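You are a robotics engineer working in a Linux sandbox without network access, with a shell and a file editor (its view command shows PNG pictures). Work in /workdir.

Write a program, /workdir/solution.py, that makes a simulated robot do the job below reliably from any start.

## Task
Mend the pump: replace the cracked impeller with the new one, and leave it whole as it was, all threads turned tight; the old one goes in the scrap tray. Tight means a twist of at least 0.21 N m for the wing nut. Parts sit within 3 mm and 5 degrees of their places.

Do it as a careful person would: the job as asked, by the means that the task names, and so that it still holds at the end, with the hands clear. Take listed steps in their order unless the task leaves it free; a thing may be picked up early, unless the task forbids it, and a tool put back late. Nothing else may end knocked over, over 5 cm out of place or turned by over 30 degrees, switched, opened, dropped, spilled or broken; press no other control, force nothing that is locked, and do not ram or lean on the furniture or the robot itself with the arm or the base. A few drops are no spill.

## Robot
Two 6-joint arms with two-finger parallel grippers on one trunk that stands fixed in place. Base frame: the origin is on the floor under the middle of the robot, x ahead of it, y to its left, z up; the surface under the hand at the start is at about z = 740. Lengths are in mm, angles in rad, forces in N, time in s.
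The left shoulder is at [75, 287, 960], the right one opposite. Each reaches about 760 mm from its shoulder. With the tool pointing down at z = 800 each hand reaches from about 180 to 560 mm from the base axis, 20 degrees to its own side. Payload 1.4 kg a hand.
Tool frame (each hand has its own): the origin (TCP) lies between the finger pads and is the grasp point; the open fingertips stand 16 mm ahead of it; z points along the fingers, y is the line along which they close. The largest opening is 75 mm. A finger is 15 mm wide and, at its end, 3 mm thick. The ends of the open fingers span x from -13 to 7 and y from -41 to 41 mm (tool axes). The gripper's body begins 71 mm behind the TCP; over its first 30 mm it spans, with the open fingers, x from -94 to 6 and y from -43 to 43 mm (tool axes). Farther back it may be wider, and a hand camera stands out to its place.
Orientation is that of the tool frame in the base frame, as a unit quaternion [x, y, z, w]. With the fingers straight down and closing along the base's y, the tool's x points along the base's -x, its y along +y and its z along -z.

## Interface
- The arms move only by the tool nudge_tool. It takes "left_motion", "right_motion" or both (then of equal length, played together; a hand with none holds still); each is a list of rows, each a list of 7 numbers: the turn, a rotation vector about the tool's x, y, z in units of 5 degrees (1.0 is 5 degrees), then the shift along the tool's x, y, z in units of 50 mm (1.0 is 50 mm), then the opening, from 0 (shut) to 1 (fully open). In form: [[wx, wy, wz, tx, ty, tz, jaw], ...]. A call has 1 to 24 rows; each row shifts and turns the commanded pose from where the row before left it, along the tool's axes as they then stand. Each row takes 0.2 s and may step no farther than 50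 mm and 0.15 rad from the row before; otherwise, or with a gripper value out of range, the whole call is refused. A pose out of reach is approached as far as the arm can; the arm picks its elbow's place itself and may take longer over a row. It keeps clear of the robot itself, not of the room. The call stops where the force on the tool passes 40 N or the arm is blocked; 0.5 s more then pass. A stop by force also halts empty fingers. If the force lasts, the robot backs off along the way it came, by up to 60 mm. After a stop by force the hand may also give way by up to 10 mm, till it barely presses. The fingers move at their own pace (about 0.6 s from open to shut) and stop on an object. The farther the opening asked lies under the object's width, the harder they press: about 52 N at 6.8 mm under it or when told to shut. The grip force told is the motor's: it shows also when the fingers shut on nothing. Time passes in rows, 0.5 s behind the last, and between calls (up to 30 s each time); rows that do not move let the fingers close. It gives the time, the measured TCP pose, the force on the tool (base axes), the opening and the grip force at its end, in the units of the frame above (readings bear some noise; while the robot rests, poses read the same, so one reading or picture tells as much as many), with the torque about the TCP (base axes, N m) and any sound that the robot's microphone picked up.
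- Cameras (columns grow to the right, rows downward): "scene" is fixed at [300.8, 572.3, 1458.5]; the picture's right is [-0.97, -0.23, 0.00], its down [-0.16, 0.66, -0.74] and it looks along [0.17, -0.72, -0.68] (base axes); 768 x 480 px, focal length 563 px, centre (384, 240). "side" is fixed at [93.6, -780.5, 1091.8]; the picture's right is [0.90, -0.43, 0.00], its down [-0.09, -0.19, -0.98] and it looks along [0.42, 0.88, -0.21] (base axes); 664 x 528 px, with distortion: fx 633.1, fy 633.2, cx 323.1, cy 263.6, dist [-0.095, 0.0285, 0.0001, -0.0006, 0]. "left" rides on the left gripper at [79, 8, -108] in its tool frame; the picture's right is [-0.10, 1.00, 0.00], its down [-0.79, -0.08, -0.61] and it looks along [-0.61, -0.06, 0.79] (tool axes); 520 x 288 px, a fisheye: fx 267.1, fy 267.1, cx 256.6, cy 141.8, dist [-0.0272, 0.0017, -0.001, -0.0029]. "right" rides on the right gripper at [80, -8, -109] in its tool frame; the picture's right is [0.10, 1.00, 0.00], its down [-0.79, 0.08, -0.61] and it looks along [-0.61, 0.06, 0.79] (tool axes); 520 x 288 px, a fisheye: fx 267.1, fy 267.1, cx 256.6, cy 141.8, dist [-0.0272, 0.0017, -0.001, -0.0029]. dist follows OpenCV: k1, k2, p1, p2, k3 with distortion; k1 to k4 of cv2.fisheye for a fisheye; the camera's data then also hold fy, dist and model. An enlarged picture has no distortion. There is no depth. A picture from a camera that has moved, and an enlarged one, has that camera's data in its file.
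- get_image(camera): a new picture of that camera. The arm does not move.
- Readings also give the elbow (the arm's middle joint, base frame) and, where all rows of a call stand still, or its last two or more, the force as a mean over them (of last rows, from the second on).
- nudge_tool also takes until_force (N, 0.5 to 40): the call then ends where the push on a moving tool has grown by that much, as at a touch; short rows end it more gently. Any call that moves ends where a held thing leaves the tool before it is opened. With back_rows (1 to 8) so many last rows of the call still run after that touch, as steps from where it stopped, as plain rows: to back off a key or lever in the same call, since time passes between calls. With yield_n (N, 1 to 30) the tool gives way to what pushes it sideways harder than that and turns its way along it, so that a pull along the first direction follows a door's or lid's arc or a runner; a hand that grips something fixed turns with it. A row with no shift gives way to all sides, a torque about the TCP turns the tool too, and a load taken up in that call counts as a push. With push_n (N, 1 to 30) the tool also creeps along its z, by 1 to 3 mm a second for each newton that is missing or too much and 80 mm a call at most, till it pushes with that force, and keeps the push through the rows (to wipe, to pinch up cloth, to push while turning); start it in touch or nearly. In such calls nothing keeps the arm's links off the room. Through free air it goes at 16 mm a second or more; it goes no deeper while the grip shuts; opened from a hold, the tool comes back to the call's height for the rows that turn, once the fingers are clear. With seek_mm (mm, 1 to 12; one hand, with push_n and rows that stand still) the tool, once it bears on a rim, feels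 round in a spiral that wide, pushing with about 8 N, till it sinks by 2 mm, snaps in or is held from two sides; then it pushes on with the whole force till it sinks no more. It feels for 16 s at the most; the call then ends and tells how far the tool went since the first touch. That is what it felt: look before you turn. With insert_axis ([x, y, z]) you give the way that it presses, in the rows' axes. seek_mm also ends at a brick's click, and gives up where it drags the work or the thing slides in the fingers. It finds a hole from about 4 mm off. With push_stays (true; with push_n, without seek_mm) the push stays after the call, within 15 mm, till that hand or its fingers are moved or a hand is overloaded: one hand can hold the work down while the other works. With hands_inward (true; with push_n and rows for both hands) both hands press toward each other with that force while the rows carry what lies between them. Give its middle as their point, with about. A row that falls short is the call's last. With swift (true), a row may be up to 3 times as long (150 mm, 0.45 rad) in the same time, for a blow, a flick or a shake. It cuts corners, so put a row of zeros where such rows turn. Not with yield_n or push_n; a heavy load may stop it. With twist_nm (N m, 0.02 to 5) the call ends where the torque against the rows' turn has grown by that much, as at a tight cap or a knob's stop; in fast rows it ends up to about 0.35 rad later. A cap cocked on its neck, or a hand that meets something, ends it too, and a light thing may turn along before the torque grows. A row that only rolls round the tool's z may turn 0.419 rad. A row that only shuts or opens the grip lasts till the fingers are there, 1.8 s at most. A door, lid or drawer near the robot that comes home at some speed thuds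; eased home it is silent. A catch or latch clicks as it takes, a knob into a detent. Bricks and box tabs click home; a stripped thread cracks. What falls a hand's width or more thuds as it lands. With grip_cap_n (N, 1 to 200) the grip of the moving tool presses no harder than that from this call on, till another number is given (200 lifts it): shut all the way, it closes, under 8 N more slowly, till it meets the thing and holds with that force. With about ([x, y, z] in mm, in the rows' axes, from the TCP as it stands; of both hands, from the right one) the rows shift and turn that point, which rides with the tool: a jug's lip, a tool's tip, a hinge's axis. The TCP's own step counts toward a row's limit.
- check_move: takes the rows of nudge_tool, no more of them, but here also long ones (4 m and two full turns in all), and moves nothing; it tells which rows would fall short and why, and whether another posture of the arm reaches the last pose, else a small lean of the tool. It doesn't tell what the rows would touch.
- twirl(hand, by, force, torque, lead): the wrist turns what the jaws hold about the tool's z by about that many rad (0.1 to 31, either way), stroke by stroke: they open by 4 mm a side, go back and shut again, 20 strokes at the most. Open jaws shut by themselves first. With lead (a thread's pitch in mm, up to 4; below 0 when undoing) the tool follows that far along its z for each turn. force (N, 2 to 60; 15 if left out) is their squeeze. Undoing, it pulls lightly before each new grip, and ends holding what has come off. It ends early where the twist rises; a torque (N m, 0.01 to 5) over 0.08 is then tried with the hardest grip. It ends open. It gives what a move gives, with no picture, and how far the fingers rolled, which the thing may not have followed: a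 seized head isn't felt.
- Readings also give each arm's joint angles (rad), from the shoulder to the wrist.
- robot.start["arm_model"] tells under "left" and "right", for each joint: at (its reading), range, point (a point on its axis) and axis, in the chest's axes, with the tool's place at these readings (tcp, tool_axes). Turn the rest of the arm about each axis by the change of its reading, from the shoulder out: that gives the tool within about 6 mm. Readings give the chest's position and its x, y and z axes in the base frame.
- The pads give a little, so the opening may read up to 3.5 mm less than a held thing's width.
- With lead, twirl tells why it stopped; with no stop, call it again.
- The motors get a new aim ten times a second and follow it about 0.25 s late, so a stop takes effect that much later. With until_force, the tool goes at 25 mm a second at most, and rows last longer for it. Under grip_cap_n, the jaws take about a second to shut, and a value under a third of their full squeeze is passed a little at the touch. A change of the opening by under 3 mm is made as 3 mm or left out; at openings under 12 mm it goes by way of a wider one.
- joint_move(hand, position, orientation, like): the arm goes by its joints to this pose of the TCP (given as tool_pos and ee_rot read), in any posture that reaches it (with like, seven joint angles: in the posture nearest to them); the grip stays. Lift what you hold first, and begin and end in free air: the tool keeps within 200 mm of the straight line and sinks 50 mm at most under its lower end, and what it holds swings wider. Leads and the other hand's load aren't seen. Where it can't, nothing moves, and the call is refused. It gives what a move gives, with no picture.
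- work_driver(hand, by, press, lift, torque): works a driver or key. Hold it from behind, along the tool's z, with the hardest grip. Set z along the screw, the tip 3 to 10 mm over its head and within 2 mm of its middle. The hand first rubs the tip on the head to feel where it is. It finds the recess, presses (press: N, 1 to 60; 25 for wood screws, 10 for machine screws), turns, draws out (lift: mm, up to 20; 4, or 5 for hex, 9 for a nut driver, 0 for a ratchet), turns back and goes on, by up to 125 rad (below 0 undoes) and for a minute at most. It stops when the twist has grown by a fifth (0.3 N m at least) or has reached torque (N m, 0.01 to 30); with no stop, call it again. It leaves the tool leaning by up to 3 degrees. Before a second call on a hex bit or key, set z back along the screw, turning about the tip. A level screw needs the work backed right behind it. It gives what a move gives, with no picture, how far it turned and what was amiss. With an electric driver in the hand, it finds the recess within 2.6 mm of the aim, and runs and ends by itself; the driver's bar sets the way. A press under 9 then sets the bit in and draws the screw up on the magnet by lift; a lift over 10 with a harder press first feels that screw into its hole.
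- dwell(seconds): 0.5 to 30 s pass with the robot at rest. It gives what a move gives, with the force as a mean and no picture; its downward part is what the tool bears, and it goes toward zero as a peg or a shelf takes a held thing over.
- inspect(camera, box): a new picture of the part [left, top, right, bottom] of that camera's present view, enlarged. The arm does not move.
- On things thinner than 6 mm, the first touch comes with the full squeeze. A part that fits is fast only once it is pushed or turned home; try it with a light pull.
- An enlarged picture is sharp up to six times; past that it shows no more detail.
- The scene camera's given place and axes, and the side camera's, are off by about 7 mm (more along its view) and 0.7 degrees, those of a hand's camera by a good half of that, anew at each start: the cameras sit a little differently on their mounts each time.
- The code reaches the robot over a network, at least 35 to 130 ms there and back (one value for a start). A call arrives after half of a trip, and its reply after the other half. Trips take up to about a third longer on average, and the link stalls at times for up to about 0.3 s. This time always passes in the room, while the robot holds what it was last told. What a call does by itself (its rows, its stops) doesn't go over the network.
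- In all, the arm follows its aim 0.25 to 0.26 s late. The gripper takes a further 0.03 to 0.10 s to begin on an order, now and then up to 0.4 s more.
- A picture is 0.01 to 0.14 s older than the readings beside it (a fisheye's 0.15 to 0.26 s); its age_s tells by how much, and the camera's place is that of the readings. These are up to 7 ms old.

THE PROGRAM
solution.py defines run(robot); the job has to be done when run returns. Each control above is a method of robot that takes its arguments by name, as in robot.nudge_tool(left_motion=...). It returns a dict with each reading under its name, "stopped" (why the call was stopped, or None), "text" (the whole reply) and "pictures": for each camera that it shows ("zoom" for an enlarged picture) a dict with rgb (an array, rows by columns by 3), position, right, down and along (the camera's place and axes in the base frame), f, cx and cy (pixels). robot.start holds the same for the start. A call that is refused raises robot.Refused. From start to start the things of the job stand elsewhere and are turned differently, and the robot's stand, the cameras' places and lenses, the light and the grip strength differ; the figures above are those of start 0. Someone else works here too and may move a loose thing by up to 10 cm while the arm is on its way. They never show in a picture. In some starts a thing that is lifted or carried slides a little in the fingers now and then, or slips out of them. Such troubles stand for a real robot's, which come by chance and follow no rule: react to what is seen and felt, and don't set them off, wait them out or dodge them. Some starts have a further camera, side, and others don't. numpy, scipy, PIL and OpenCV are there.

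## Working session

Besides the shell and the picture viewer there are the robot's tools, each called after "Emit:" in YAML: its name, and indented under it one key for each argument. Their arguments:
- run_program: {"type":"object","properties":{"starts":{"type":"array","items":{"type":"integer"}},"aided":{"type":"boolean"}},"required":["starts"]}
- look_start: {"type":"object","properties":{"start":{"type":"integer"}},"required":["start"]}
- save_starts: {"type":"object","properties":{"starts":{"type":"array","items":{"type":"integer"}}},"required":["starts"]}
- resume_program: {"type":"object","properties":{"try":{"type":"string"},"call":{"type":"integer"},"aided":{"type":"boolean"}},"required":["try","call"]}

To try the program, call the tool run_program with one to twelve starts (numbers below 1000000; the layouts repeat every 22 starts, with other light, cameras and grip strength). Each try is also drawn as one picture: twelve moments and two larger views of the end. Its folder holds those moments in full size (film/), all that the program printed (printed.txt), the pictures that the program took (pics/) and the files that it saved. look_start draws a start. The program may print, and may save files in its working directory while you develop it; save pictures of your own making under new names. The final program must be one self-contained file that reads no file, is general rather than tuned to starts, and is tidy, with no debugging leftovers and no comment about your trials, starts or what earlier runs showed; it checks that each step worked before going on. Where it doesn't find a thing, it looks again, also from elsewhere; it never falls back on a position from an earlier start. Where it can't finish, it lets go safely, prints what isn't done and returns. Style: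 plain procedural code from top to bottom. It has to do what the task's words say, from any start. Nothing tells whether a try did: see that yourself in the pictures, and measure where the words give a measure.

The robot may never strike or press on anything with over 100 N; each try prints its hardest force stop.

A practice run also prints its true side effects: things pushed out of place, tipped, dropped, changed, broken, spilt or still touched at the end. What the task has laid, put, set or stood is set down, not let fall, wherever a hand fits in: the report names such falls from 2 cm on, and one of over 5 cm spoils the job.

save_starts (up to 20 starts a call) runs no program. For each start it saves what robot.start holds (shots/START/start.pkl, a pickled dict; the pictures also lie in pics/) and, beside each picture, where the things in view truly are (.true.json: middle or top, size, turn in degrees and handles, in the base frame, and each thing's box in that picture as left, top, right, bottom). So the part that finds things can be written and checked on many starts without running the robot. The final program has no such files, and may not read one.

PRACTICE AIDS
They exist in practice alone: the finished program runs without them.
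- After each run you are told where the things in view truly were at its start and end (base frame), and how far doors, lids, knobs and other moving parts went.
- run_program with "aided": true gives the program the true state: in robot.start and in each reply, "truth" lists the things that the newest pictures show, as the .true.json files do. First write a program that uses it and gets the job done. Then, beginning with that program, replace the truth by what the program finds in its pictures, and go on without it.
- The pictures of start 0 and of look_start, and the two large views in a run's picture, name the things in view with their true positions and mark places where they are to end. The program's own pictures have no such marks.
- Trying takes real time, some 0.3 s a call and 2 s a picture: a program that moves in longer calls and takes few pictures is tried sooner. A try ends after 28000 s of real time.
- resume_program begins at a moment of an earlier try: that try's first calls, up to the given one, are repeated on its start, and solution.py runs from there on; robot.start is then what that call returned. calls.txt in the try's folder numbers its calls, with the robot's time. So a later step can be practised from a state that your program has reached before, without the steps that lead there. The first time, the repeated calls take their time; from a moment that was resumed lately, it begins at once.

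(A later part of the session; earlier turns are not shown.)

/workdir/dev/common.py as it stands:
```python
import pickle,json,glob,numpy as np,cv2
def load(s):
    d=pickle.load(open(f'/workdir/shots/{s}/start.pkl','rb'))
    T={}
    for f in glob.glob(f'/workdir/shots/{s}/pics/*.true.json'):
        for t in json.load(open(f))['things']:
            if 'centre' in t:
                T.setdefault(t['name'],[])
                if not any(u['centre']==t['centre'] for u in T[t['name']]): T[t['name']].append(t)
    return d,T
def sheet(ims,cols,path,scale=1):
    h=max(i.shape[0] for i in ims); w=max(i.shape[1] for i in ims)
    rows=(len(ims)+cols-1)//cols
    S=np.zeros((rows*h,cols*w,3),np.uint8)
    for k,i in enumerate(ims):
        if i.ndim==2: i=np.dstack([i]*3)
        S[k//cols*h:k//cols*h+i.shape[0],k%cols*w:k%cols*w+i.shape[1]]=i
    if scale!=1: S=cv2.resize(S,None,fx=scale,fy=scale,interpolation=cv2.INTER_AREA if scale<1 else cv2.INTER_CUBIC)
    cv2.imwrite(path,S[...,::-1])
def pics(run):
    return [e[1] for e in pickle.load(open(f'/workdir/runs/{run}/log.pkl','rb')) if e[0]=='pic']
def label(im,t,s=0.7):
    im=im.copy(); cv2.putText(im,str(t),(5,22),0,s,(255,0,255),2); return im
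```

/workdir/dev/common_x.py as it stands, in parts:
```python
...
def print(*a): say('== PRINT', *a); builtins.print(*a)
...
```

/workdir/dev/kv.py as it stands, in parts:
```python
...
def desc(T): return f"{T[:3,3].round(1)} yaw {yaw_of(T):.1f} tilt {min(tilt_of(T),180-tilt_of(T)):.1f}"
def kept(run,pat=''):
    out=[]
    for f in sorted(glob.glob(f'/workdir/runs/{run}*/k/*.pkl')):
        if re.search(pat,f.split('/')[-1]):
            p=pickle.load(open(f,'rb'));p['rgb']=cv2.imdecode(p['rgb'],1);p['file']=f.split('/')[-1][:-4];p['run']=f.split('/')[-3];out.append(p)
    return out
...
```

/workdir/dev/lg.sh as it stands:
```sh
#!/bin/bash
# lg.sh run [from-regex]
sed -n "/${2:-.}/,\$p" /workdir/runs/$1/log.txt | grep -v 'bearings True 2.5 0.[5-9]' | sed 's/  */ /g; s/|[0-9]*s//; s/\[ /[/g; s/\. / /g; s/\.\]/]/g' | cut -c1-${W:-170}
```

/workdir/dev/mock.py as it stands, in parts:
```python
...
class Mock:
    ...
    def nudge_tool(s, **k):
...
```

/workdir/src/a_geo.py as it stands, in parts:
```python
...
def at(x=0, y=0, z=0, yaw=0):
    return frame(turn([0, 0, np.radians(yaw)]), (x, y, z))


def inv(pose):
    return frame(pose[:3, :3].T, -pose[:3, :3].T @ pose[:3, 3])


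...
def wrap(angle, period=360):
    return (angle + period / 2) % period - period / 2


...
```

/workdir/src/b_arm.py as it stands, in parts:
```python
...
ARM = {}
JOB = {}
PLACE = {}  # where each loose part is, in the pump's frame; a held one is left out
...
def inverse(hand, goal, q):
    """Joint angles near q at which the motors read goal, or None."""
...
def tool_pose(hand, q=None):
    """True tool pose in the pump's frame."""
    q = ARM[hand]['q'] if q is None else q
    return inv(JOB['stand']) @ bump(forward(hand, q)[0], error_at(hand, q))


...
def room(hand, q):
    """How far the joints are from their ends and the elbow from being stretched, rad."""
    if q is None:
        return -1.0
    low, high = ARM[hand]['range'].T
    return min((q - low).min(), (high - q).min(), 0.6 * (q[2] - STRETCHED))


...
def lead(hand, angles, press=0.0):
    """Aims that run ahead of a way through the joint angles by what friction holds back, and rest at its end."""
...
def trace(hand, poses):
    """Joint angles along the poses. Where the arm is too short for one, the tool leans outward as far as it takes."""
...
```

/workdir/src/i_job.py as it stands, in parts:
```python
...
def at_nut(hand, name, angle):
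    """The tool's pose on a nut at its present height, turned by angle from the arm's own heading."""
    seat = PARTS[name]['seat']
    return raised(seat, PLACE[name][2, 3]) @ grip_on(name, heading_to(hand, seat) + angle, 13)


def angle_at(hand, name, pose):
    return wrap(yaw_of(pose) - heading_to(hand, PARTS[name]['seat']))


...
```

```bash
cd /workdir; W=210 dev/lg.sh 037_start127 '#456.*entered' | grep -v -E 'plausible' | sed -n '1,135p'
```

```text
#456 == entered [-0.3 58.3 842.6] yaw 160.2 tilt 0.1
#459 let go [-3.5 55.5 900 ] yaw -21.0 tilt 15.7 F [-2.13 1.97 -1.7 ] T [-0.05 -0.04 0.03] gap 46.1 0.1
#461 spot left nut True 1 0.69 [-0.2 58.1 842.3] yaw 159.4 tilt 0.3 [-0.2 0.1 0.3 0.1 -0.3 -0.6] ('true', (array([0., 58., 852]), 69.0, 0, [842.0, 863.0]))
#463 travel left [-2.9 58.9 913.3] yaw -29.5 tilt 13.5 err [0.2 -0.8 4.2] 46.1
#465 recognise r 17 [0 58] 0.66 [-0.2 58.1 842.4] yaw -21.4 tilt 0.3
#472 spot left nut True 1 0.7 [-0.1 58 842 ] yaw -20.5 tilt 0.3 [0.1 -0.1 -0.4 -0 0 0.8] ('true', (array([0., 58., 852]), 69.0, 0, [842.0, 863.0]))
#474 stroke 9 -90 read [-0.8 61 864.7] yaw -118.8 tilt 13.9 Tz 0.06 F [-2 2 2] 30.7 52.0
#478 spot left nut True 1 0.68 [0.2 58.1 841.7] yaw -119.2 tilt 0.2 [0.3 0.1 -0.1 0.2 -0 0.3] ('true', (array([0., 58., 852]), -29.0, 0, [842.0, 863.0]))
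#482 stroke 90 -90 read [-0.4 61.2 862.7] yaw -119.2 tilt 13.1 Tz 0.06 F [3 -2 2] 31.0 52.0
#486 spot left nut True 1 0.68 [0.3 58.3 841 ] yaw 60.7 tilt 0.3 [0.1 0.2 -0.2 0.1 -0 0.2] ('true', (array([0., 58., 852]), 151.0, 0, [841.0, 862.0]))
#491 stroke 90 -90 read [-0 62.3 862.7] yaw -119.1 tilt 13.1 Tz 0.06 F [-5 3 -0] 31.0 51.8
#495 spot left nut True 1 0.7 [0.3 58.2 840.5] yaw -119.5 tilt 0.0 [0 -0 0 0.3 -0.1 0 ] ('true', (array([0., 58., 851]), -29.0, 0, [841.0, 862.0]))
#497 stroke 90 -90 read [0.2 61.9 861.7] yaw -118.9 tilt 13.0 Tz 0.05 F [2 -1 1] 31.0 52.5
#501 spot left nut True 1 0.71 [0.4 58.3 840.1] yaw 61.1 tilt 0.1 [0.1 0.1 0.1 0.2 -0.1 0.6] ('true', (array([0., 58., 851]), 151.0, 0, [840.0, 861.0]))
#503 stroke 91 -90 read [0.7 63 861.4] yaw -119.2 tilt 12.8 Tz -0.01 F [1 -0 -0] 31.0 52.3
#507 spot left nut True 1 0.67 [0.4 58.3 839.5] yaw -118.7 tilt 0.1 [0 0 -0.1 0.2 -0 0.8] ('true', (array([0., 58., 850]), -28.0, 0, [840.0, 861.0]))
#509 stroke 91 -90 read [-0 61.9 860.6] yaw -119.2 tilt 13.1 Tz 0.03 F [-1 1 0] 31.0 51.9
#513 spot left nut True 1 0.68 [0.4 58.3 839 ] yaw 61.5 tilt 0.1 [0 -0 0 0.2 -0.1 1 ] ('true', (array([0., 58., 850]), 152.0, 0, [839.0, 860.0]))
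#515 stroke 91 -90 read [-0 62 861.2] yaw -119.2 tilt 13.1 Tz 0.01 F [4 -1 0] 31.0 51.6
#519 spot left nut True 1 0.7 [0.4 58.3 838.5] yaw -118.6 tilt 0.1 [0 0 -0 0.2 -0.1 0.9] ('true', (array([0., 58., 849]), -28.0, 0, [839.0, 860.0]))
#521 stroke 91 -90 read [0.9 63.1 858.6] yaw -119.2 tilt 12.7 Tz 0.01 F [3 -3 0] 31.0 52.2
#525 spot left nut True 1 0.69 [0.4 58.2 838.1] yaw 61.7 tilt 0.1 [-0.1 -0.1 0.1 0.2 -0.1 1.2] ('true', (array([0., 58., 849]), 152.0, 0, [838.0, 859.0]))
#527 stroke 91 -90 read [-0.1 62.1 860.1] yaw -119.0 tilt 12.9 Tz 0.01 F [-6 3 -0] 31.0 51.8
#531 spot left nut True 1 0.69 [0.1 58.4 837.5] yaw -117.5 tilt 0.1 [-0.2 0.2 -0 0.2 0 2 ] ('true', (array([0., 58., 848]), -27.0, 0, [838.0, 859.0]))
#533 stroke 92 -90 read [0.3 62.1 858.4] yaw -119.0 tilt 12.7 Tz 0.0 F [2 -1 -0] 31.0 52.2
#537 spot left nut True 1 0.66 [-0 58.7 837.2] yaw 62.2 tilt 0.0 [-0.2 0.3 0.2 0.1 0.1 1.7] ('true', (array([0., 58., 848]), 153.0, 0, [837.0, 858.0]))
#539 stroke 99 87 read [-0.6 54.8 857.9] yaw 57.7 tilt 13.0 Tz -0.03 F [-3 1 -0] 31.0 52.5
#540 stroke 87 75 read [-0.7 54.1 858.6] yaw 45.6 tilt 13.1 Tz 0.1 F [-1 0 1] 31.0 52.0
#541 stroke 75 63 read [-1 54.6 858.7] yaw 33.5 tilt 13.2 Tz 0.05 F [-1 -0 0] 31.0 51.6
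#542 stroke 63 51 read [-2.3 54.6 858.5] yaw 21.7 tilt 13.0 Tz 0.05 F [2 -0 -0] 31.0 51.4
#543 stroke 51 39 read [-2.9 55.6 858.3] yaw 9.3 tilt 12.8 Tz 0.0 F [0 -1 0] 31.0 52.4
#544 stroke 39 27 read [-3.3 56.6 858 ] yaw -2.7 tilt 12.9 Tz 0.04 F [-1 -1 -0] 31.0 52.4
#545 stroke 27 15 read [-3.5 57.4 858.6] yaw -14.6 tilt 12.9 Tz 0.0 F [1 -0 0] 31.0 51.5
#546 stroke 15 3 read [-3.5 58.3 858.5] yaw -26.6 tilt 12.7 Tz 0.04 F [2 -2 2] 31.0 52.2
#547 stroke 3 -9 read [-3.7 59 858.8] yaw -38.6 tilt 12.7 Tz 0.03 F [0 -0 1] 31.0 51.9
#548 stroke -9 -21 read [-3.5 60.3 859.2] yaw -50.5 tilt 12.8 Tz 0.08 F [-1 1 1] 31.0 51.6
#549 stroke -21 -33 read [-3.3 60.6 859.5] yaw -62.4 tilt 12.8 Tz 0.01 F [1 -0 2] 31.0 51.7
#550 stroke -33 -45 read [-2.8 61.2 859.1] yaw -74.3 tilt 12.8 Tz 0.0 F [1 -0 2] 31.0 51.7
#551 stroke -45 -57 read [-2.1 61.3 858.9] yaw -86.6 tilt 12.9 Tz 0.03 F [0 -1 -1] 31.0 52.6
#552 stroke -57 -69 read [-1.1 62.1 859 ] yaw -98.3 tilt 13.0 Tz 0.05 F [4 -2 2] 31.0 51.9
#553 stroke -69 -81 read [-0.5 61.6 859.1] yaw -110.5 tilt 13.1 Tz 0.02 F [-1 0 0] 31.0 51.9
#554 stroke -81 -92 read [0.2 61.9 858.6] yaw -121.0 tilt 13.1 Tz 0.01 F [-3 1 -0] 31.0 52.4
#559 spot left nut True 1 0.61 [-0.2 58.8 836.1] yaw -127.9 tilt 0.1 [-0.2 0.1 -0.6 -0 -0.1 0.6] ('true', (array([0., 58., 847]), -36.0, 0, [837.0, 858.0]))
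#564 !! pinch the fingers did not close on the left nut
#564 [-13 48.7 860.2] yaw 57.8 tilt 11.0 F [-2.47 -1.83 3.4 ] T [0.05 0.04 -0.01] gap 0.0 40.0
#564 == PRINT Mishap: the fingers did not close on the left nut.
#564 == free hands
#569 travel left [-84.4 111.2 964.9] yaw -28.7 tilt 18.1 err [11.7 -1.6 -0.1] 74.9
#570 bearings True 4 0.66 [0.82 -1.18 -0.83 0.19 0.32 0.03]
#571 anyhow [-78 33 760] (-0.7, '[-64.1 53.1 760.9] yaw -15.3 tilt 69.3')
#572 anyhow [23 44 843] (6.0, '[5.2 56.4 832.4] yaw 54.3 tilt 2.7')
#573 anyhow [-63 -107 760] (6.7, '[-74 -117.7 752.8] yaw -148.6 tilt 0.1')
#574 anyhow [33 -151 760] (-3.1, '[55.6 -142.7 761.5] yaw -149.5 tilt 77.8')
#575 anyhow [-119 -19 760] (-4.9, '[-127.7 -28.6 783.7] yaw 14.9 tilt 51.2')
#576 anyhow [1 -186 760] (1.0, '[37.4 -183.2 758.5] yaw 36.9 tilt 84.3')
#576 == comb left nut False False
#578 recognise r 17 [0 58] 0.68 [-0.3 58.4 836.6] yaw 50.6 tilt 1.2
#580 travel left [2.3 60.9 904.3] yaw -29.1 tilt 14.0 err [5.4 1.2 0.8] 45.8
#582 recognise r 17 [0 58] 0.73 [-0.7 58.5 837.3] yaw 50.6 tilt 0.7
#589 spot left nut True 1 0.7 [-0.1 58.4 836.9] yaw 50.5 tilt 0.7 [0.6 -0 -0.4 0 0.1 -0.1] ('true', (array([0., 58., 847]), -39.0, 0, [837.0, 858.0]))
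#591 stroke 80 68 read [-0.9 55 859.9] yaw 38.7 tilt 13.1 Tz 0.03 F [4 -2 3] 31.0 52.3
#592 stroke 68 56 read [-1.9 54.8 859.8] yaw 26.8 tilt 13.1 Tz 0.0 F [4 -2 2] 31.0 52.3
#593 stroke 56 44 read [-2.1 55.3 859.8] yaw 14.5 tilt 13.3 Tz -0.01 F [4 -3 1] 31.0 51.7
#594 stroke 44 32 read [-2.1 56.5 859.5] yaw 2.6 tilt 13.2 Tz -0.01 F [2 -1 2] 31.0 51.9
#595 stroke 32 20 read [-2.7 56.5 859.8] yaw -9.1 tilt 13.3 Tz 0.06 F [3 -2 1] 31.0 51.3
#596 stroke 20 8 read [-2.8 57.2 859.6] yaw -21.2 tilt 13.2 Tz 0.03 F [2 -2 -0] 31.0 52.3
#597 stroke 8 -4 read [-2.9 58.4 860 ] yaw -33.3 tilt 13.2 Tz 0.06 F [4 -3 1] 31.0 52.4
#598 stroke -4 -16 read [-3.4 58.8 860 ] yaw -45.4 tilt 13.1 Tz -0.01 F [-1 1 0] 31.0 51.8
#599 stroke -16 -28 read [-2.9 59.8 860.1] yaw -57.2 tilt 13.4 Tz 0.08 F [-2 1 1] 31.0 52.3
#600 stroke -28 -40 read [-2 60.9 860.1] yaw -69.3 tilt 13.2 Tz 0.02 F [-5 3 0] 31.0 51.4
#601 stroke -40 -52 read [-1.4 61.5 860.7] yaw -81.1 tilt 13.3 Tz 0.01 F [4 -2 4] 31.0 52.0
#602 stroke -52 -64 read [-0.9 61.6 860.1] yaw -93.1 tilt 13.0 Tz 0.05 F [-5 4 0] 31.0 51.7
#603 stroke -64 -76 read [-0.3 62.1 859.9] yaw -105.0 tilt 13.2 Tz 0.04 F [-1 0 1] 31.0 51.7
#604 stroke -76 -88 read [0.3 61.8 859.9] yaw -117.2 tilt 13.2 Tz 0.03 F [1 -0 1] 31.0 52.0
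#605 stroke -88 -92 read [0.8 62.1 860 ] yaw -121.0 tilt 13.4 Tz 0.0 F [4 -2 0] 31.0 52.0
#610 spot left nut True 1 0.65 [-0.1 58.6 836.4] yaw -121.8 tilt 0.4 [-0 0.1 -0 0.3 -0.2 -0.3] ('true', (array([0., 58., 847]), 149.0, 0, [836.0, 857.0]))
#612 stroke 95 83 read [-0.4 54.4 857.8] yaw 53.7 tilt 13.0 Tz 0.03 F [-3 2 -1] 30.7 52.1
#613 stroke 83 71 read [-1 54.6 858 ] yaw 41.8 tilt 12.9 Tz 0.07 F [1 -1 2] 30.7 52.2
#614 stroke 71 59 read [-1.8 55.1 857.9] yaw 29.4 tilt 13.1 Tz 0.05 F [1 -1 1] 30.7 51.8
#615 stroke 59 47 read [-2.5 55.6 857.9] yaw 17.4 tilt 13.1 Tz 0.03 F [-0 -1 1] 30.7 52.0
#616 stroke 47 35 read [-3.2 56.1 857.5] yaw 5.3 tilt 13.1 Tz 0.04 F [2 -2 1] 30.7 51.7
#617 stroke 35 23 read [-4.1 56 857.3] yaw -6.7 tilt 13.0 Tz -0.01 F [-5 2 -0] 30.7 52.6
#618 stroke 23 11 read [-3.8 57.8 857.6] yaw -18.6 tilt 13.2 Tz 0.03 F [-2 -0 -1] 30.7 51.0
#619 stroke 11 -1 read [-3.8 58.9 857.9] yaw -30.1 tilt 12.9 Tz 0.09 F [-2 -0 -0] 30.7 52.0
#620 stroke -1 -13 read [-3.6 59.7 858.2] yaw -41.8 tilt 13.2 Tz 0.12 F [-1 -2 2] 30.7 51.1
#621 stroke -13 -16 read [-3.5 59.9 858.3] yaw -44.7 tilt 12.9 Tz 0.15 F [3 -2 1] 30.7 52.3
#622 stroke -16 -19 read [-3.5 60 858.2] yaw -47.5 tilt 12.8 Tz 0.17 F [-3 0 0] 30.7 51.7
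#623 stroke -19 -22 read [-3.2 60.6 858.6] yaw -50.4 tilt 12.9 Tz 0.19 F [3 -3 1] 30.7 51.7
#624 stroke -22 -25 read [-3.4 60.7 858.3] yaw -53.2 tilt 12.6 Tz 0.23 F [-4 -0 0] 30.7 51.8
#625 stroke -25 -28 read [-3.1 60.9 858.3] yaw -56.1 tilt 12.7 Tz 0.24 F [-3 -1 0] 30.7 52.1
#626 stroke -28 -31 read [-3 61.1 858.4] yaw -59.0 tilt 12.8 Tz 0.25 F [-3 -1 0] 30.7 51.7
#627 stroke -31 -34 read [-3 61 858.4] yaw -61.7 tilt 12.8 Tz 0.3 F [-4 0 1] 30.7 52.0
#628 stroke -34 -37 read [-3.1 60.3 858.4] yaw -64.7 tilt 12.9 Tz 0.21 F [-4 3 0] 31.0 51.7
#629 stroke -37 -40 read [-2.2 60.8 858.7] yaw -67.4 tilt 13.2 Tz 0.34 F [1 -3 -0] 31.0 51.7
#630 stroke -40 -43 read [-2.1 60.6 858.4] yaw -70.5 tilt 12.9 Tz 0.33 F [-1 -1 0] 31.0 51.4
#631 stroke -43 -46 read [-2.2 60.3 858.5] yaw -73.2 tilt 13.1 Tz 0.24 F [1 -2 1] 31.0 52.0
#632 stroke -46 -49 read [-2 60.1 858.3] yaw -76.0 tilt 13.3 Tz 0.4 F [-3 -1 -0] 31.0 52.2
#633 stroke -49 -52 read [-1.6 60.4 858.5] yaw -79.0 tilt 13.3 Tz 0.46 F [-4 1 0] 31.0 51.9
#639 recognise r 17 [0 58] 0.7 [0.6 58 835.1] yaw 102.6 tilt 1.2
#639 == done screw_on left nut t None
#639 checkpoint 639
#639 way right nut right [-3.7 0 21.7] yaw -0.0 tilt 15.0
#641 travel left [-202.7 358.5 990 ] yaw 0.7 tilt 0.2 err [0.7 -0.2 -0 ] 45.8
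#643 travel right [-81.5 -123.1 831 ] yaw 31.3 tilt 14.3 err [-2.2 0.9 0.5] 45.8
#645 spot right nut True 1 0.44 [-76.2 -122 753.6] yaw 31.2 tilt 0.3 [0.1 0.1 -0 -0 -0 0 ] ('true', (array([-73., -119., 762]), -59.0, 0, [752.0, 773.0]))
#648 spot right nut True 1 0.45 [-76.4 -121.8 753.4] yaw 31.2 tilt 0.2 [-0.2 0.2 -0.3 0.1 -0.1 0 ] ('true', (array([-73., -119., 762]), -59.0, 0, [752.0, 773.0]))
#651 pinch right nut [-79.2 -122.4 776.1] yaw 31.3 tilt 15.1 F [-2.49 -0.73 2.6 ] T [-0.03 0.04 0.01] gap 30.7 51.2
#653 travel right [-0.4 -62.1 902.3] yaw 39.9 tilt 15.6 err [1.7 -2.3 1.3] 30.7
#655 examine True 0.0 30.7 1 0.68 [-0.3 -58.7 878.4] yaw 39.5 tilt 1.8 [-0.1 -0.2 0.1 0.6 -1.2 -0.1] ('true', (array([1., -58., 888]), -50.0, 1, [878.0, 899.0]))
#656 carry err [0.2 1.7 -0.3] trim [0.3 -1.1 0.8]
#657 carry err [-2 -0.7 -1.6] trim [1.3 -0.8 1.6]
#658 bear 0 [-0.4 -57.7 849.2] yaw 40.0 tilt 0.3 F [-2 -2 0] 30.7
#660 examine True 0.0 30.7 1 0.66 [-0.9 -57.2 849.6] yaw 39.4 tilt 0.7 [0.2 0.1 -0.2 0.1 -0.3 -0.2] ('true', (array([1., -57., 860]), -50.0, 1, [849.0, 870.0]))
#660 miss [-1.08 0.28]
#661 bear 2 [-1 -58 848.8] yaw 40.1 tilt 0.1 F [-1 -1 2] 30.7
#662 bear 6 [-2.6 -59.1 842.1] yaw 40.1 tilt 0.4 F [-1 -1 5] 30.7
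#663 bear 6 [-2.8 -59 841.7] yaw 40.0 tilt 0.6 F [1 1 7] 30.7
#664 bear 1 [-2.4 -59 842.5] yaw 40.0 tilt 0.3 F [-3 -2 1] 30.7
#664 == entered [-2.4 -59 842.5] yaw 40.0 tilt 0.3
#667 let go [-4.3 -60 901.7] yaw 40.5 tilt 13.4 F [0 0 -0.5] T [0.03 0 0.04] gap 45.8 0.0
#669 spot right nut True 1 0.53 [-1.3 -57.9 841.5] yaw 40.0 tilt 0.7 [-1.3 0.1 -0.5 0 -0.7 -0 ] ('true', (array([0., -58., 852]), -49.0, 0, [842.0, 863.0]))
#671 travel right [-2.2 -60.5 910.3] yaw 33.0 tilt 13.3 err [0.8 -0.6 2 ] 45.8
#673 recognise r 17 [0 -58] 0.56 [-1.1 -58 841.4] yaw 40.1 tilt 1.2
#680 spot right nut True 1 0.67 [-1.2 -57.8 841.3] yaw 39.7 tilt 1.2 [-0.1 0.2 -0.1 0.1 -0.1 -0.4] ('true', (array([0., -58., 852]), -49.0, 0, [842.0, 863.0]))
#685 stroke 7 -90 read [-1.6 -55 860.8] yaw -56.8 tilt 13.1 Tz 0.02 F [3 2 2] 31.0 52.2
#689 spot right nut True 1 0.57 [-1.5 -58.3 841.2] yaw -56.3 tilt 1.1 [-0.3 -0.5 0.2 0.1 0 0.7] ('true', (array([0., -58., 852]), -146.0, 0, [842.0, 863.0]))
#692 stroke 91 -90 read [-2.8 -54.8 859 ] yaw -56.9 tilt 12.8 Tz -0.01 F [-3 -2 0] 31.0 52.3
#696 bearings True 2.5 0.47 [0.18 -0.28 0.29 0.2 -0.19 -0.48]
#696 spot right nut True 1 0.63 [-0.9 -58 841.4] yaw 121.9 tilt 0.9 [0.6 0.3 0.6 -0.2 0.1 -1.1] ('true', (array([0., -58., 852]), 32.0, 0, [841.0, 862.0]))
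#699 stroke 89 -90 read [-1.6 -54.7 860.2] yaw -56.8 tilt 12.9 Tz 0.02 F [7 3 3] 31.0 51.5
#703 bearings True 2.5 0.48 [-0.25 0.69 -0.26 0.01 -0.05 0.4 ]
#703 spot right nut True 1 0.55 [-1 -58.7 840.9] yaw -57.3 tilt 0.8 [-0.1 -0.7 0 0.1 0.1 -0.3] ('true', (array([0., -58., 851]), -147.0, 0, [841.0, 862.0]))
#708 stroke 90 -90 read [-1.9 -54.6 862.3] yaw -56.5 tilt 13.1 Tz 0.08 F [-1 -2 -0] 30.7 52.2
#712 bearings True 2.5 0.49 [-0.09 -0.55 0.6 0.07 0.15 0.03]
#712 spot right nut True 1 0.62 [-0.9 -58.6 840.6] yaw 122.3 tilt 0.6 [0.1 0.1 0.2 -0.2 0.1 -0.7] ('true', (array([0., -58., 851]), 33.0, 0, [840.0, 861.0]))
```

```bash
cd /workdir; grep -n -E 'nudge|stopped|joint_move' runs/037_start127/log.txt | cut -c1-400; sed -n '550,570p' runs/037_start127/calls.txt; grep -E '^#(55[4-9]|56[0-9])\|' runs/037_start127/log.txt | cut -c1-250; cat runs/037_start127/printed.txt
```

```text
226:#367|803s    nudge_tool left 1 {'grip_cap_n': 200} t 488.7 [430.2, 253.1, 797.6] F [-1.2, 0.7, 0.4] T [-0.03, -0.04, 0.0] gap 10.9 51.7 ['stopped in row 1 (left hand): the force on the tool passed its limit at 40 N (the readings are from after the stop); the commanded pose is now the mea']
550 729.9 s nudge_tool
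551 731.2 s nudge_tool
552 732.6 s nudge_tool
553 734.0 s nudge_tool
554 735.4 s nudge_tool
555 736.3 s nudge_tool
556 737.3 s nudge_tool
557 739.9 s nudge_tool
558 739.9 s get_image
559 740.0 s inspect
560 743.2 s nudge_tool
561 745.7 s nudge_tool
562 748.3 s nudge_tool
563 749.3 s nudge_tool
564 750.6 s nudge_tool
565 751.6 s nudge_tool
566 752.6 s nudge_tool
567 754.5 s nudge_tool
568 758.7 s nudge_tool
569 760.0 s nudge_tool
570 760.0 s get_image
#554|1280s stroke -81 -92 read [  0.2  61.9 858.6] yaw -121.0 tilt 13.1 Tz 0.01 F [-3.  1. -0.] 31.0 52.4
#559|1292s bearings True 2.5 0.58 [ 3.38  1.84 -0.7   0.07 -0.05  0.04]
#559|1292s spot left nut True 1 0.61 [ -0.2  58.8 836.1] yaw -127.9 tilt 0.1 [-0.2  0.1 -0.6 -0.  -0.1  0.6] ('true', (array([  0.,  58., 847.]), -36.0, 0, [837.0, 858.0]))
#564|1317s !! pinch the fingers did not close on the left nut
#564|1317s  [-13.   48.7 860.2] yaw 57.8 tilt 11.0 F [-2.47 -1.83  3.4 ] T [ 0.05  0.04 -0.01] gap 0.0 40.0
#564|1317s == PRINT Mishap: the fingers did not close on the left nut.
#564|1317s == free hands
#569|1328s travel left [-84.4 111.2 964.9] yaw -28.7 tilt 18.1 err [11.7 -1.6 -0.1] 74.9
Mishap: the fingers did not close on the left nut.
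```

```bash
cd /workdir; cat dev/kv.py | head -40; ls runs/037_start127/k | sed -n '/053[0-9]/p;/055[0-9]/p'; ls runs/037_start127/pics | sed -n '1,3p'; ls runs/037_start127/pics | wc -l
```

```text
import glob,pickle,sys,re
for f in sorted(glob.glob('/workdir/src/[a-x]_*.py')): exec(open(f).read())
from common import sheet,label
np.set_printoptions(precision=2,suppress=True,linewidth=220)
def deg(x): return np.r_[x[:3],np.degrees(x[3:])]
def desc(T): return f"{T[:3,3].round(1)} yaw {yaw_of(T):.1f} tilt {min(tilt_of(T),180-tilt_of(T)):.1f}"
def kept(run,pat=''):
    out=[]
    for f in sorted(glob.glob(f'/workdir/runs/{run}*/k/*.pkl')):
        if re.search(pat,f.split('/')[-1]):
            p=pickle.load(open(f,'rb'));p['rgb']=cv2.imdecode(p['rgb'],1);p['file']=f.split('/')[-1][:-4];p['run']=f.split('/')[-3];out.append(p)
    return out
def draw(p,items,scale=1,im=None,col=(0,255,0),gap=3):
    if im is None: im=cv2.resize(p['rgb'],None,fx=scale,fy=scale,interpolation=cv2.INTER_CUBIC)
    for solids,T in items:
        _,px,_=model_edges(p,solids,T,p.get('hand',[]),gap/scale)
        for u,v in np.round((px+.5)*scale-.5).astype(int): im[v,u]=col
    return im
def crop(p,P,r,size=400):
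    Q=apply(inv(p['pose']),P);u,v=project(p,Q);s=size/2/(p['f']*r/np.linalg.norm(Q))
    q=dict(p);q['rgb']=cv2.warpAffine(p['rgb'],np.array([[s,0,size/2-.5-s*u],[0,s,size/2-.5-s*v]]),(size,size),flags=cv2.INTER_CUBIC)
    q['f']=p['f']*s;q['cx']=(p['cx']-.5-u)*s+size/2;q['cy']=(p['cy']-.5-v)*s+size/2
    if 'fy' in p:q['fy']=p['fy']*s
    return {a:b for a,b in q.items() if a!='maps' and not isinstance(a,tuple)}
0530_w.pkl
0531_z.pkl
0536_w.pkl
0537_z.pkl
0558_w.pkl
0559_z.pkl
000_left.json
000_left.png
000_right.json
458
```

```bash
cd /workdir/dev; cat > /tmp/v.py <<'E'
import sys; sys.path.insert(0,'/workdir/dev')
from kv import *
ps=kept('037_start127','05(36|37|58|59)')
ims=[]
for p in ps:
    print(p['file'],p['q'],desc(p['pose']@inv(p['mount'])),p['gap'])
    ims.append(cv2.resize(p['rgb'],(int(p['rgb'].shape[1]*400/p['rgb'].shape[0]),400)))
cv2.imwrite('/workdir/v/a.png',np.vstack([np.hstack(ims[:2]),np.hstack(ims[2:])])[...,::-1])
st=pickle.load(open('/workdir/runs/037_start127/cp_433.pkl','rb'));print(st['ARM']['left']['range'],st['ARM']['left']['trim'])
E
python3 /tmp/v.py
```

```text
0536_w [0.55 0.86 1.07 1.27 1.8  1.71] [ -1.   55.6 857.1] yaw 67.5 tilt 13.0 46.1
0537_z [0.55 0.86 1.07 1.27 1.8  1.71] [ -0.7  55.9 857.3] yaw 67.5 tilt 13.0 46.1
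0558_w [0.56 0.85 1.11 1.32 1.77 1.53] [-36.1  58.  856.1] yaw 56.4 tilt 12.7 45.4
0559_z [0.56 0.85 1.11 1.32 1.77 1.53] [-36.1  58.  856. ] yaw 56.4 tilt 12.7 45.4
[[-2.58  3.02]
 [-1.54  2.06]
 [ 0.03  3.05]
 [-1.54  1.54]
 [ 0.03  3.11]
 [-2.06  2.06]] [ 1.95 -0.64  0.28 -0.   -0.    0.  ]
```

View /workdir/v/a.png

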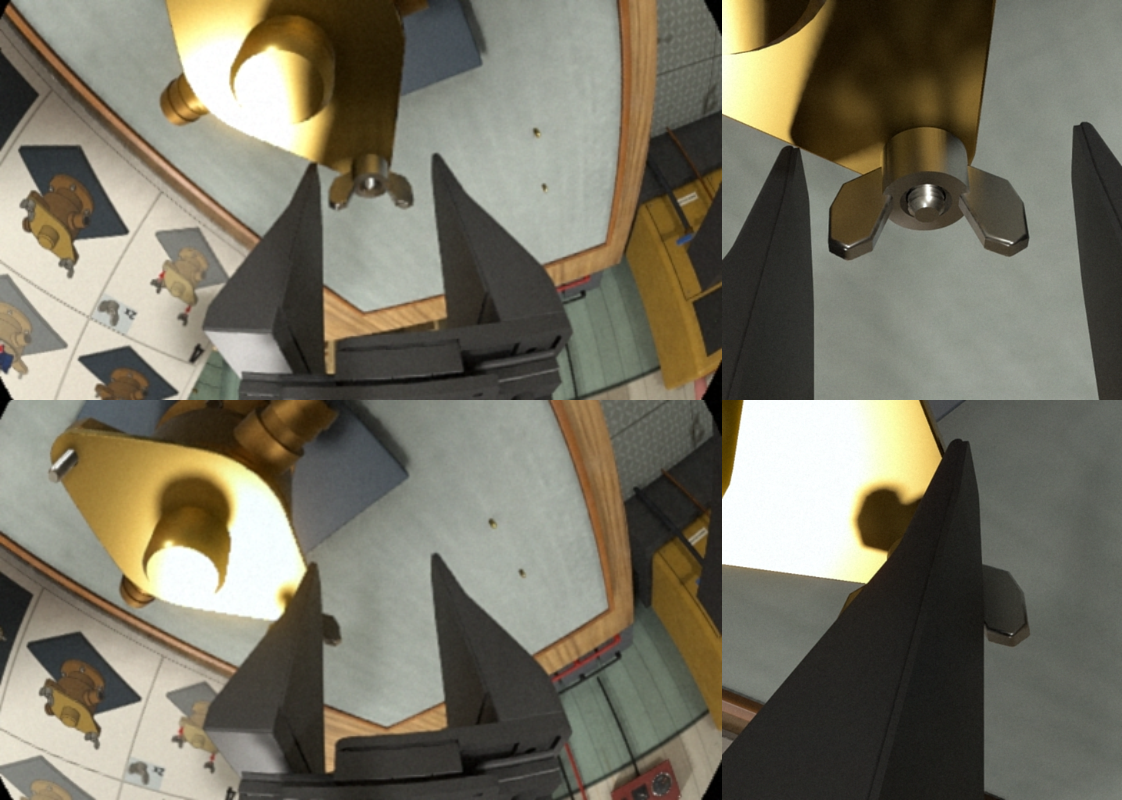

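```bash
cd /workdir; cat > solution.py <<'E'
def run(robot):
    print(robot.start['text'])
    r = robot.nudge_tool(left_motion=[[0,0,0,0,0,0,0.61]]*3)
    print(r['text'])
E
```

```text
(no output)
```

Emit:
resume_program:
  try: "037_start127"
  call: 557

```text
start 127: the program ran to its end; ended at 741 s after 1 calls; force stops 1, the hardest at 40 N; side effects: seapump cover is still touched; seapump nut1 is still touched; picture: runs/038_start127/film.png
truly, at the start (base frame, mm): new impeller middle [432.0, 250.0, 774.0], turned 43.0 degrees; pump cover middle [455.0, 0.0, 843.0], turned -90.0 degrees; wing nut middle [455.0, 58.0, 846.0], turned -90.0 degrees; wing nut middle [455.0, -58.0, 846.0], turned -90.0 degrees; scrap tray top [525.0, -230.0, 756.0], turned -90.0 degrees; pump body middle [455.0, 0.0, 801.0], turned -90.0 degrees; pump work board middle [455.0, 0.0, 750.0], turned -90.0 degrees; scrap tray middle [525.0, -230.0, 764.0], turned -90.0 degrees
truly, at the end (base frame, mm): new impeller middle [455.0, 0.0, 824.0], turned 30.0 degrees; pump cover middle [456.0, 0.0, 843.0], turned -90.0 degrees; wing nut middle [455.0, 58.0, 847.0], turned -36.0 degrees; wing nut middle [382.0, -119.0, 762.0], turned -59.0 degrees; cracked impeller middle [525.0, -229.0, 778.0], turned -90.0 degrees; scrap tray top [525.0, -230.0, 756.0], turned -90.0 degrees; pump body middle [455.0, 0.0, 801.0], turned -90.0 degrees; pump work board middle [455.0, 0.0, 750.0], turned -90.0 degrees; scrap tray middle [525.0, -230.0, 764.0], turned -90.0 degrees; pump leaflet middle [750.0, 6.0, 873.0], turned -92.0 degrees; lamp work board middle [450.0, 0.0, 516.0], turned -90.0 degrees
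time: 739.9
left_tool_pos: [420.2, 61.0, 854.7]
left_ee_rot: [-0.458, 0.881, 0.11, 0.051]
left_contact_force: [-3.0, 0.0, 0.0]
left_wrist_torque: [0.01, 0.14, 0.02]
left_finger_gap: 45.4
left_grip_force: 0.1
left_joint angles: [0.562, 0.85, 0.0, 1.107, 1.325, 1.768, 1.534]
left_elbow: [245.0, 184.0, 1134.0]
right_tool_pos: [265.4, -380.4, 985.4]
right_ee_rot: [0.005, 1.0, -0.004, 0.015]
right_contact_force: [0.6, 0.5, -0.3]
right_wrist_torque: [-0.06, 0.0, 0.03]
right_finger_gap: 32.0
right_grip_force: 0.0
right_joint angles: [-0.314, -0.065, 0.0, 1.862, 1.314, 1.569, -0.304]
right_elbow: [62.9, -301.0, 1223.1]
left joints allow a turn about the tool's z of: [3.665, -0.349]
chest position: [-0.2, -0.2, 959.9]
chest axes: [[1.0, 0.0, 0.0001], [0.0, 1.0, 0.0], [-0.0001, 0.0, 1.0]]
stops so far: 1, the hardest at 40 N
time: 741.0
left_tool_pos: [420.2, 61.0, 854.5]
left_ee_rot: [-0.458, 0.881, 0.11, 0.051]
left_contact_force: [-6.5, 1.6, 0.0]
left_mean force: [-5.79, 1.13, -0.36]
left_wrist_torque: [0.0, 0.16, -0.03]
left_finger_gap: 45.4
left_grip_force: 0.1
left_joint angles: [0.562, 0.85, 0.0, 1.107, 1.325, 1.768, 1.534]
left_elbow: [245.0, 184.0, 1134.0]
right_tool_pos: [265.4, -380.4, 985.4]
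right_ee_rot: [0.005, 1.0, -0.004, 0.015]
right_contact_force: [0.6, 0.2, 0.0]
right_mean force: [-0.12, -0.15, -0.04]
right_wrist_torque: [0.01, 0.01, 0.01]
right_finger_gap: 32.0
right_grip_force: 0.1
right_joint angles: [-0.314, -0.065, 0.0, 1.862, 1.314, 1.569, -0.304]
right_elbow: [62.9, -301.0, 1223.1]
left joints allow a turn about the tool's z of: [3.665, -0.349]
chest position: [-0.2, -0.2, 959.9]
chest axes: [[1.0, 0.0, 0.0001], [0.0, 1.0, 0.0], [-0.0001, 0.0, 1.0]]
stops so far: 1, the hardest at 40 N
```

Emit:
resume_program:
  try: "037_start127"
  call: 556

```text
start 127: the program ran to its end; ended at 738 s after 1 calls; force stops 1, the hardest at 40 N; side effects: none; picture: runs/039_start127/film.png
truly, at the start (base frame, mm): new impeller middle [432.0, 250.0, 774.0], turned 43.0 degrees; pump cover middle [455.0, 0.0, 843.0], turned -90.0 degrees; wing nut middle [455.0, 58.0, 846.0], turned -90.0 degrees; wing nut middle [455.0, -58.0, 846.0], turned -90.0 degrees; scrap tray top [525.0, -230.0, 756.0], turned -90.0 degrees; pump body middle [455.0, 0.0, 801.0], turned -90.0 degrees; pump work board middle [455.0, 0.0, 750.0], turned -90.0 degrees; scrap tray middle [525.0, -230.0, 764.0], turned -90.0 degrees
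truly, at the end (base frame, mm): new impeller middle [455.0, 0.0, 824.0], turned 30.0 degrees; pump cover middle [456.0, 0.0, 843.0], turned -90.0 degrees; wing nut middle [455.0, 58.0, 847.0], turned -36.0 degrees; wing nut middle [382.0, -119.0, 762.0], turned -59.0 degrees; cracked impeller middle [525.0, -229.0, 778.0], turned -90.0 degrees; scrap tray top [525.0, -230.0, 756.0], turned -90.0 degrees; pump body middle [455.0, 0.0, 801.0], turned -90.0 degrees; pump work board middle [455.0, 0.0, 750.0], turned -90.0 degrees; pump leaflet middle [750.0, 6.0, 873.0], turned -92.0 degrees; scrap tray middle [525.0, -230.0, 764.0], turned -90.0 degrees; lamp work board middle [450.0, 0.0, 516.0], turned -90.0 degrees
time: 737.3
left_tool_pos: [459.0, 61.6, 855.7]
left_ee_rot: [0.868, 0.483, -0.104, 0.043]
left_contact_force: [-2.4, 1.9, 0.0]
left_mean force: [-3.15, 1.98, -0.35]
left_wrist_torque: [0.01, -0.02, 0.0]
left_finger_gap: 45.8
left_grip_force: 0.0
left_joint angles: [0.552, 0.864, 0.0, 1.066, 1.239, 1.347, -1.576]
left_elbow: [247.9, 183.9, 1132.0]
right_tool_pos: [265.5, -380.2, 985.4]
right_ee_rot: [0.005, 1.0, -0.003, 0.015]
right_contact_force: [-1.5, 0.1, 0.6]
right_mean force: [-0.03, -0.25, -0.07]
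right_wrist_torque: [0.01, -0.03, 0.01]
right_finger_gap: 32.0
right_grip_force: 0.0
right_joint angles: [-0.314, -0.065, 0.0, 1.862, 1.314, 1.569, -0.304]
right_elbow: [63.0, -301.1, 1223.0]
left joints allow a turn about the tool's z of: [0.349, -1.396]
chest position: [-0.1, -0.2, 959.9]
chest axes: [[1.0, 0.0, 0.0], [0.0, 1.0, 0.0], [0.0, 0.0, 1.0]]
stops so far: 1, the hardest at 40 N
time: 738.5
left_tool_pos: [459.0, 61.6, 855.7]
left_ee_rot: [0.868, 0.483, -0.104, 0.043]
left_contact_force: [-2.6, 2.7, -0.5]
left_mean force: [-2.55, 1.76, -0.41]
left_wrist_torque: [-0.01, -0.03, -0.02]
left_finger_gap: 45.8
left_grip_force: 0.0
left_joint angles: [0.552, 0.864, 0.0, 1.066, 1.239, 1.347, -1.576]
left_elbow: [247.9, 183.9, 1132.0]
right_tool_pos: [265.5, -380.2, 985.4]
right_ee_rot: [0.005, 1.0, -0.003, 0.015]
right_contact_force: [0.2, 0.2, 0.1]
right_mean force: [0.15, -0.03, 0.03]
right_wrist_torque: [-0.01, 0.05, 0.0]
right_finger_gap: 32.0
right_grip_force: 0.1
right_joint angles: [-0.314, -0.065, 0.0, 1.862, 1.314, 1.569, -0.304]
right_elbow: [63.0, -301.1, 1223.0]
left joints allow a turn about the tool's z of: [0.349, -1.396]
chest position: [-0.1, -0.2, 959.9]
chest axes: [[1.0, 0.0, 0.0], [0.0, 1.0, 0.0], [0.0, 0.0, 1.0]]
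stops so far: 1, the hardest at 40 N
```

```bash
cd /workdir; ls runs/038_start127; cat runs/038_start127/calls.txt | tail -5
```

```text
calls.txt
film
film.png
printed.txt
solution.py
554 735.4 s nudge_tool
555 736.3 s nudge_tool
556 737.3 s nudge_tool
557 739.9 s nudge_tool
558 741.0 s nudge_tool
```

```bash
cd /workdir/dev; cat > /tmp/v.py <<'E'
import sys; sys.path.insert(0,'/workdir/dev')
from kv import *
st=pickle.load(open('/workdir/runs/037_start127/cp_639.pkl','rb'));print(st['ARM']['left']['trim'])
st=pickle.load(open('/workdir/runs/037_start127/cp_862.pkl','rb'));print(st['ARM']['left']['trim'])
st=pickle.load(open('/workdir/runs/037_start127/cp_433.pkl','rb'))
ARM.update(st['ARM']);JOB.update(st['JOB']);PLACE.update(st['PLACE'])
h='left';a=ARM[h];a['q']=np.array([0.552,0.864,1.066,1.239,1.347,-1.576]);PLACE['left nut']=at(0,58,836.7,-128)
print(desc(tool_pose(h)))
start=angle_at(h,'left nut',tool_pose(h));angle=wrap(angle_at(h,'left nut',PLACE['left nut'])-10,180)+17;print(start,angle)
count = int(max(np.ceil(abs(angle - start) / 23), 2))
qs=trace(h,[at_nut(h,'left nut',s) for s in np.linspace(start,angle,count+1)[1:]])
q=a['q']
for aim in lead(h,qs):
    q=inverse(h,aim,q);print(q,room(h,q),desc(aim))
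E
python3 /tmp/v.py
```

```text
[ 1.23 -1.02  2.03 -0.   -0.01  0.  ]
[ 0.89 -0.92  2.06 -0.   -0.    0.  ]
[  0.1  61.8 858.3] yaw -120.9 tilt 13.1
-91.35878539413909 88.50394377044131
[ 0.54  0.82  1.13  1.11  1.37 -1.17] 0.42892011836595634 [463.9  64.3 860.6] yaw -98.7 tilt 12.6
[ 0.54  0.8   1.17  1.01  1.42 -0.78] 0.5224187757912968 [462.3  65.1 860.3] yaw -76.1 tilt 12.6
[ 0.54  0.78  1.2   0.95  1.5  -0.39] 0.5397836164230715 [460.8  65.3 860.3] yaw -53.6 tilt 12.6
[ 0.54  0.78  1.21  0.93  1.58 -0.01] 0.5459479343699877 [459.5  65.1 860.7] yaw -31.0 tilt 12.8
[0.54 0.79 1.19 0.97 1.67 0.38] 0.5314616167904875 [458.1  63.7 859.8] yaw -8.5 tilt 12.6
[0.54 0.82 1.16 1.03 1.75 0.76] 0.5017654206357671 [454.9  61.1 851.2] yaw 13.6 tilt 12.4
[0.54 0.85 1.11 1.13 1.79 1.16] 0.4076347769017119 [454.8  58.6 850.8] yaw 35.9 tilt 13.2
[0.54 0.88 1.06 1.24 1.81 1.56] 0.29464281404943127 [455.5  56.9 850.7] yaw 58.2 tilt 13.9
[0.54 0.88 1.06 1.24 1.81 1.56] 0.2946428140494315 [455.5  56.9 850.7] yaw 58.2 tilt 13.9
[0.54 0.86 1.06 1.24 1.8  1.55] 0.3007541867213628 [455.9  55.8 855.6] yaw 58.0 tilt 13.4
```

```bash
cd /workdir; W=200 dev/lg.sh 037_start123 'done take_off cover' | grep -v plausible | sed -n '1,48p'; echo; W=200 dev/lg.sh 037_start132 'PRINT' | grep -v plausible | head -8; grep -B6 PRINT runs/037_start132/log.txt | cut -c1-220 | head -12; echo; grep -h -o 'trim \[.*\]' runs/03[47]_*/log.txt | tr -d '[]' | awk '{n=sqrt($2*$2+$3*$3+$4*$4); print int(n)}' | sort -n | uniq -c
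```

```text
#299 == done take_off cover t None
#299 checkpoint 299
#299 way old impeller right [-3.2 -1.9 49.2] yaw 30.0 tilt 15.0
#301 travel left [-146.4 324.5 989.6] yaw 1.3 tilt 0.6 err [2.5 -0.5 -0.4] 45.4
#303 travel right [-2.6 -2.3 907.1] yaw 29.9 tilt 15.1 err [0.7 -0.4 0.8] 31.6
#305 spot old impeller True 1 0.79 [0 -0 802.1] yaw -0.0 tilt 0.1 [0 -0 0.1 -0 -0.1 -0 ] ('true', (array([0., 0., 824]), -90.0, 0, [802.0, 846.0]))
#308 spot old impeller True 1 0.83 [0.1 0 802 ] yaw 0.1 tilt 0.1 [0 0 -0 0 -0 0.1] ('true', (array([0., 0., 824]), -90.0, 0, [802.0, 846.0]))
#311 pinch old impeller [-3.1 -1.4 852.8] yaw 30.1 tilt 15.3 F [0.79 0.72 1.3 ] T [-0.06 0.05 0.01] gap 16.5 52.9
#312 bear -2 [-0.4 0.4 802.7] yaw 0.2 tilt 0.1 F [-5 -5 -6] 16.9
#313 bear -5 [0.2 0.7 803.8] yaw 0.1 tilt 0.1 F [-0 0 -9] 16.9
#314 bear -8 [0.4 0.6 804.6] yaw 0.1 tilt 0.2 F [2 2 -10] 16.9
#315 bear -11 [1 0.6 805.4] yaw -0.1 tilt 0.1 F [-1 -1 -14] 16.9
#316 bear -14 [0.7 1.2 806.2] yaw 0.1 tilt 0.0 F [1 0 -16] 16.9
#317 bear -17 [0.3 1.4 807.4] yaw 0.0 tilt 0.2 F [-6 -7 -20] 16.9
#318 bear -20 [1.5 0.8 812.1] yaw -0.1 tilt 0.2 F [-0 -2 -20] 16.9
#319 bear -20 [1.1 1.4 816.9] yaw 0.1 tilt 0.1 F [3 1 -19] 16.9
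#320 bear -20 [0.5 2 822.5] yaw 0.0 tilt 0.3 F [-2 -4 -20] 16.9
#321 bear -20 [0.8 1.7 829.9] yaw -0.0 tilt 0.2 F [4 4 -18] 16.9
#322 nudge_tool right 4 t 427.0 [414.7, 75.2, 979.3] F [0.3, -0.9, 1.4] T [-0.05, 0.07, 0.03] gap 0.0 40.5 ['stopped in row 4 (right hand): the held thing left the tool; the commanded pose is now the 
#322 !! play the old impeller slipped out of the fingers
#322 [11.9 18.7 970.7] yaw 30.7 tilt 27.5 F [0.32 -0.89 1.4 ] T [-0.05 0.07 0.03] gap 0.0 40.5
#322 == PRINT Mishap: the old impeller slipped out of the fingers.
#322 == free hands
#325 travel right [-35.7 -265.2 965.5] yaw 15.5 tilt 15.8 err [-0.8 0.5 0.5] 74.8
#326 bearings True 4 0.5 [1.54 1.85 0.43 -0.82 0.33 0.24]
#327 recognise r 78 [81 -227] 0.76 [73.7 -231 750.4] yaw -179.6 tilt 0.2
#329 travel right [-132.3 -413.8 989.4] yaw 1.3 tilt 0.3 err [2 1.1 -0.6] 74.8
#331 travel left [-70.1 86.8 964.8] yaw -31.0 tilt 15.7 err [1.9 1.4 -0.2] 75.0
#332 bearings True 4 0.48 [-0.98 0.3 0.18 -0.33 -0.45 0.12]
#333 anyhow [115 -72 764] (2.0, '[109.2 -16.8 754.6] yaw -121.6 tilt 88.9')
#334 anyhow [-10 16 841] (19.3, '[8.3 15.3 833.5] yaw 119.7 tilt 0.5')
#334 == comb old impeller [8.3 15.3 833.5] yaw 119.7 tilt 0.0 ('true', (array([9., 15., 854]), -90.0, 0, [832.0, 876.0]))
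#334 way old impeller right [0 4.8 48.5] yaw -90.0 tilt 25.0
#336 travel left [-146.5 325 989.8] yaw 1.4 tilt 0.9 err [2.3 0 -0.2] 75.0
#338 travel right [3.4 12.4 936.9] yaw 29.6 tilt 25.0 err [-0.7 -0.5 -0 ] 32.5
#340 spot old impeller True 1 0.63 [9.1 15.6 831.7] yaw 119.8 tilt 0.2 [0.8 0.2 -1.7 -0.2 0.1 0.1] ('true', (array([9., 15., 854]), -90.0, 0, [832.0, 876.0]))
#343 spot old impeller True 1 0.67 [9 15.5 831.8] yaw 119.7 tilt 0.2 [-0.1 -0 0.1 -0 0 -0 ] ('true', (array([9., 15., 854]), -90.0, 0, [832.0, 876.0]))
#349 pinch old impeller [6.8 13.5 880.6] yaw 29.7 tilt 25.2 F [1.67 1.43 -0.5 ] T [-0.03 -0.05 -0.01] gap 10.9 53.0
#351 travel right [65.7 -233.5 861.3] yaw 30.2 tilt 24.5 err [-4.1 -0.6 -3.4] 10.6
#353 spot tray True 1 0.86 [71.2 -230.7 752.9] yaw -179.7 tilt 0.0 [-1.4 0.6 0.9 -0 0 -0 ] ('true', (array([70., -230., 764]), -90.0, 0, [752.0, 777.0]))
#355 examine True 0.34 10.6 22 0.52 [69.2 -232.9 808.3] yaw 120.1 tilt 1.7 [2.8 1.4 -3.5 1 -2.5 -0 ] ('true', (array([67., -231., 829]), -90.0, 2, [806.0, 853.0]))
#356 carry err [-5.6 -1.9 -4.8] trim [4.1 1.3 2.9]
#357 bear 0 [68.9 -231.1 756.8] yaw 120.3 tilt 0.5 F [-2 -0 1] 10.6
#360 let go [70.1 -231.9 850.5] yaw 30.2 tilt 22.8 F [2.8 0.06 -0.4 ] T [0 -0.01 0.03] gap 31.6 0.0
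#362 spot old impeller True 1 0.7 [68.4 -231.8 757.5] yaw 120.4 tilt 0.4 [-0.5 -0.5 0.5 -0.2 -0.6 0.1] ('true', (array([68., -228., 778]), -90.0, 0, [756.0, 800.0]))
#364 spot tray True 1 0.9 [70.2 -234 753.3] yaw 179.9 tilt 0.2 [-1 -3.2 0.4 -0.1 0.1 -0.4] ('true', (array([70., -230., 764]), -90.0, 0, [752.0, 777.0]))
#364 == done scrap old impeller t None
#364 checkpoint 364

#410 == PRINT Mishap: the cover is not where it was.
#410 == free hands
#415 travel right [-171.8 -203.6 965.7] yaw 7.1 tilt 12.0 err [-0.9 1.8 0.7] 74.9
#416 bearings True 4 0.65 [0.63 2.07 -1.9 -0.02 -0.58 -0.14]
#417 anyhow [-109 -261 775] (17.4, '[-96.8 -261.5 752.6] yaw 157.3 tilt 2.6')
#417 == comb cover [-96.5 -261.6 752 ] yaw 157.3 tilt 0.0 ('true', (array([-96., -261., 763]), -112.0, 0, [752.0, 775.0]))
#417 way cover right [3.2 1.9 22.2] yaw -150.0 tilt 15.0
#419 travel right [-98.9 -261.6 831 ] yaw 7.4 tilt 15.0 err [1.3 0.5 1.8] 44.9
#406|894s way cover right [-3.2 -1.9 22.2] yaw 30.0 tilt 15.0
#408|900s travel right [ -93.9 -194.3  833.7] yaw 7.3 tilt 14.9 err [1.  1.4 4.9] 44.9
#410|902s bearings True 2.5 0.58 [-0.08  0.22 -0.12 -0.14 -0.54 -1.  ]
#410|902s spot cover False 1 0.01 [ -89.1 -196.7  751.9] yaw -13.5 tilt 0.4 [ 2.3 -1.5  0.4 -0.1  0.   9.4] ('true', (array([ -96., -261.,  763.]), -112.0, 0, [752.0, 775.0]))
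#410|902s !! reach_for the cover is not where it was
#410|902s  [ -93.4 -194.6  833.9] yaw 7.4 tilt 15.0 F [2.7  0.28 0.9 ] T [-0.04  0.06  0.01] gap 44.9 0.1
#410|902s == PRINT Mishap: the cover is not where it was.

     16 0
     98 1
    101 2
     44 3
     24 4
     15 5
      5 6
      2 7
```

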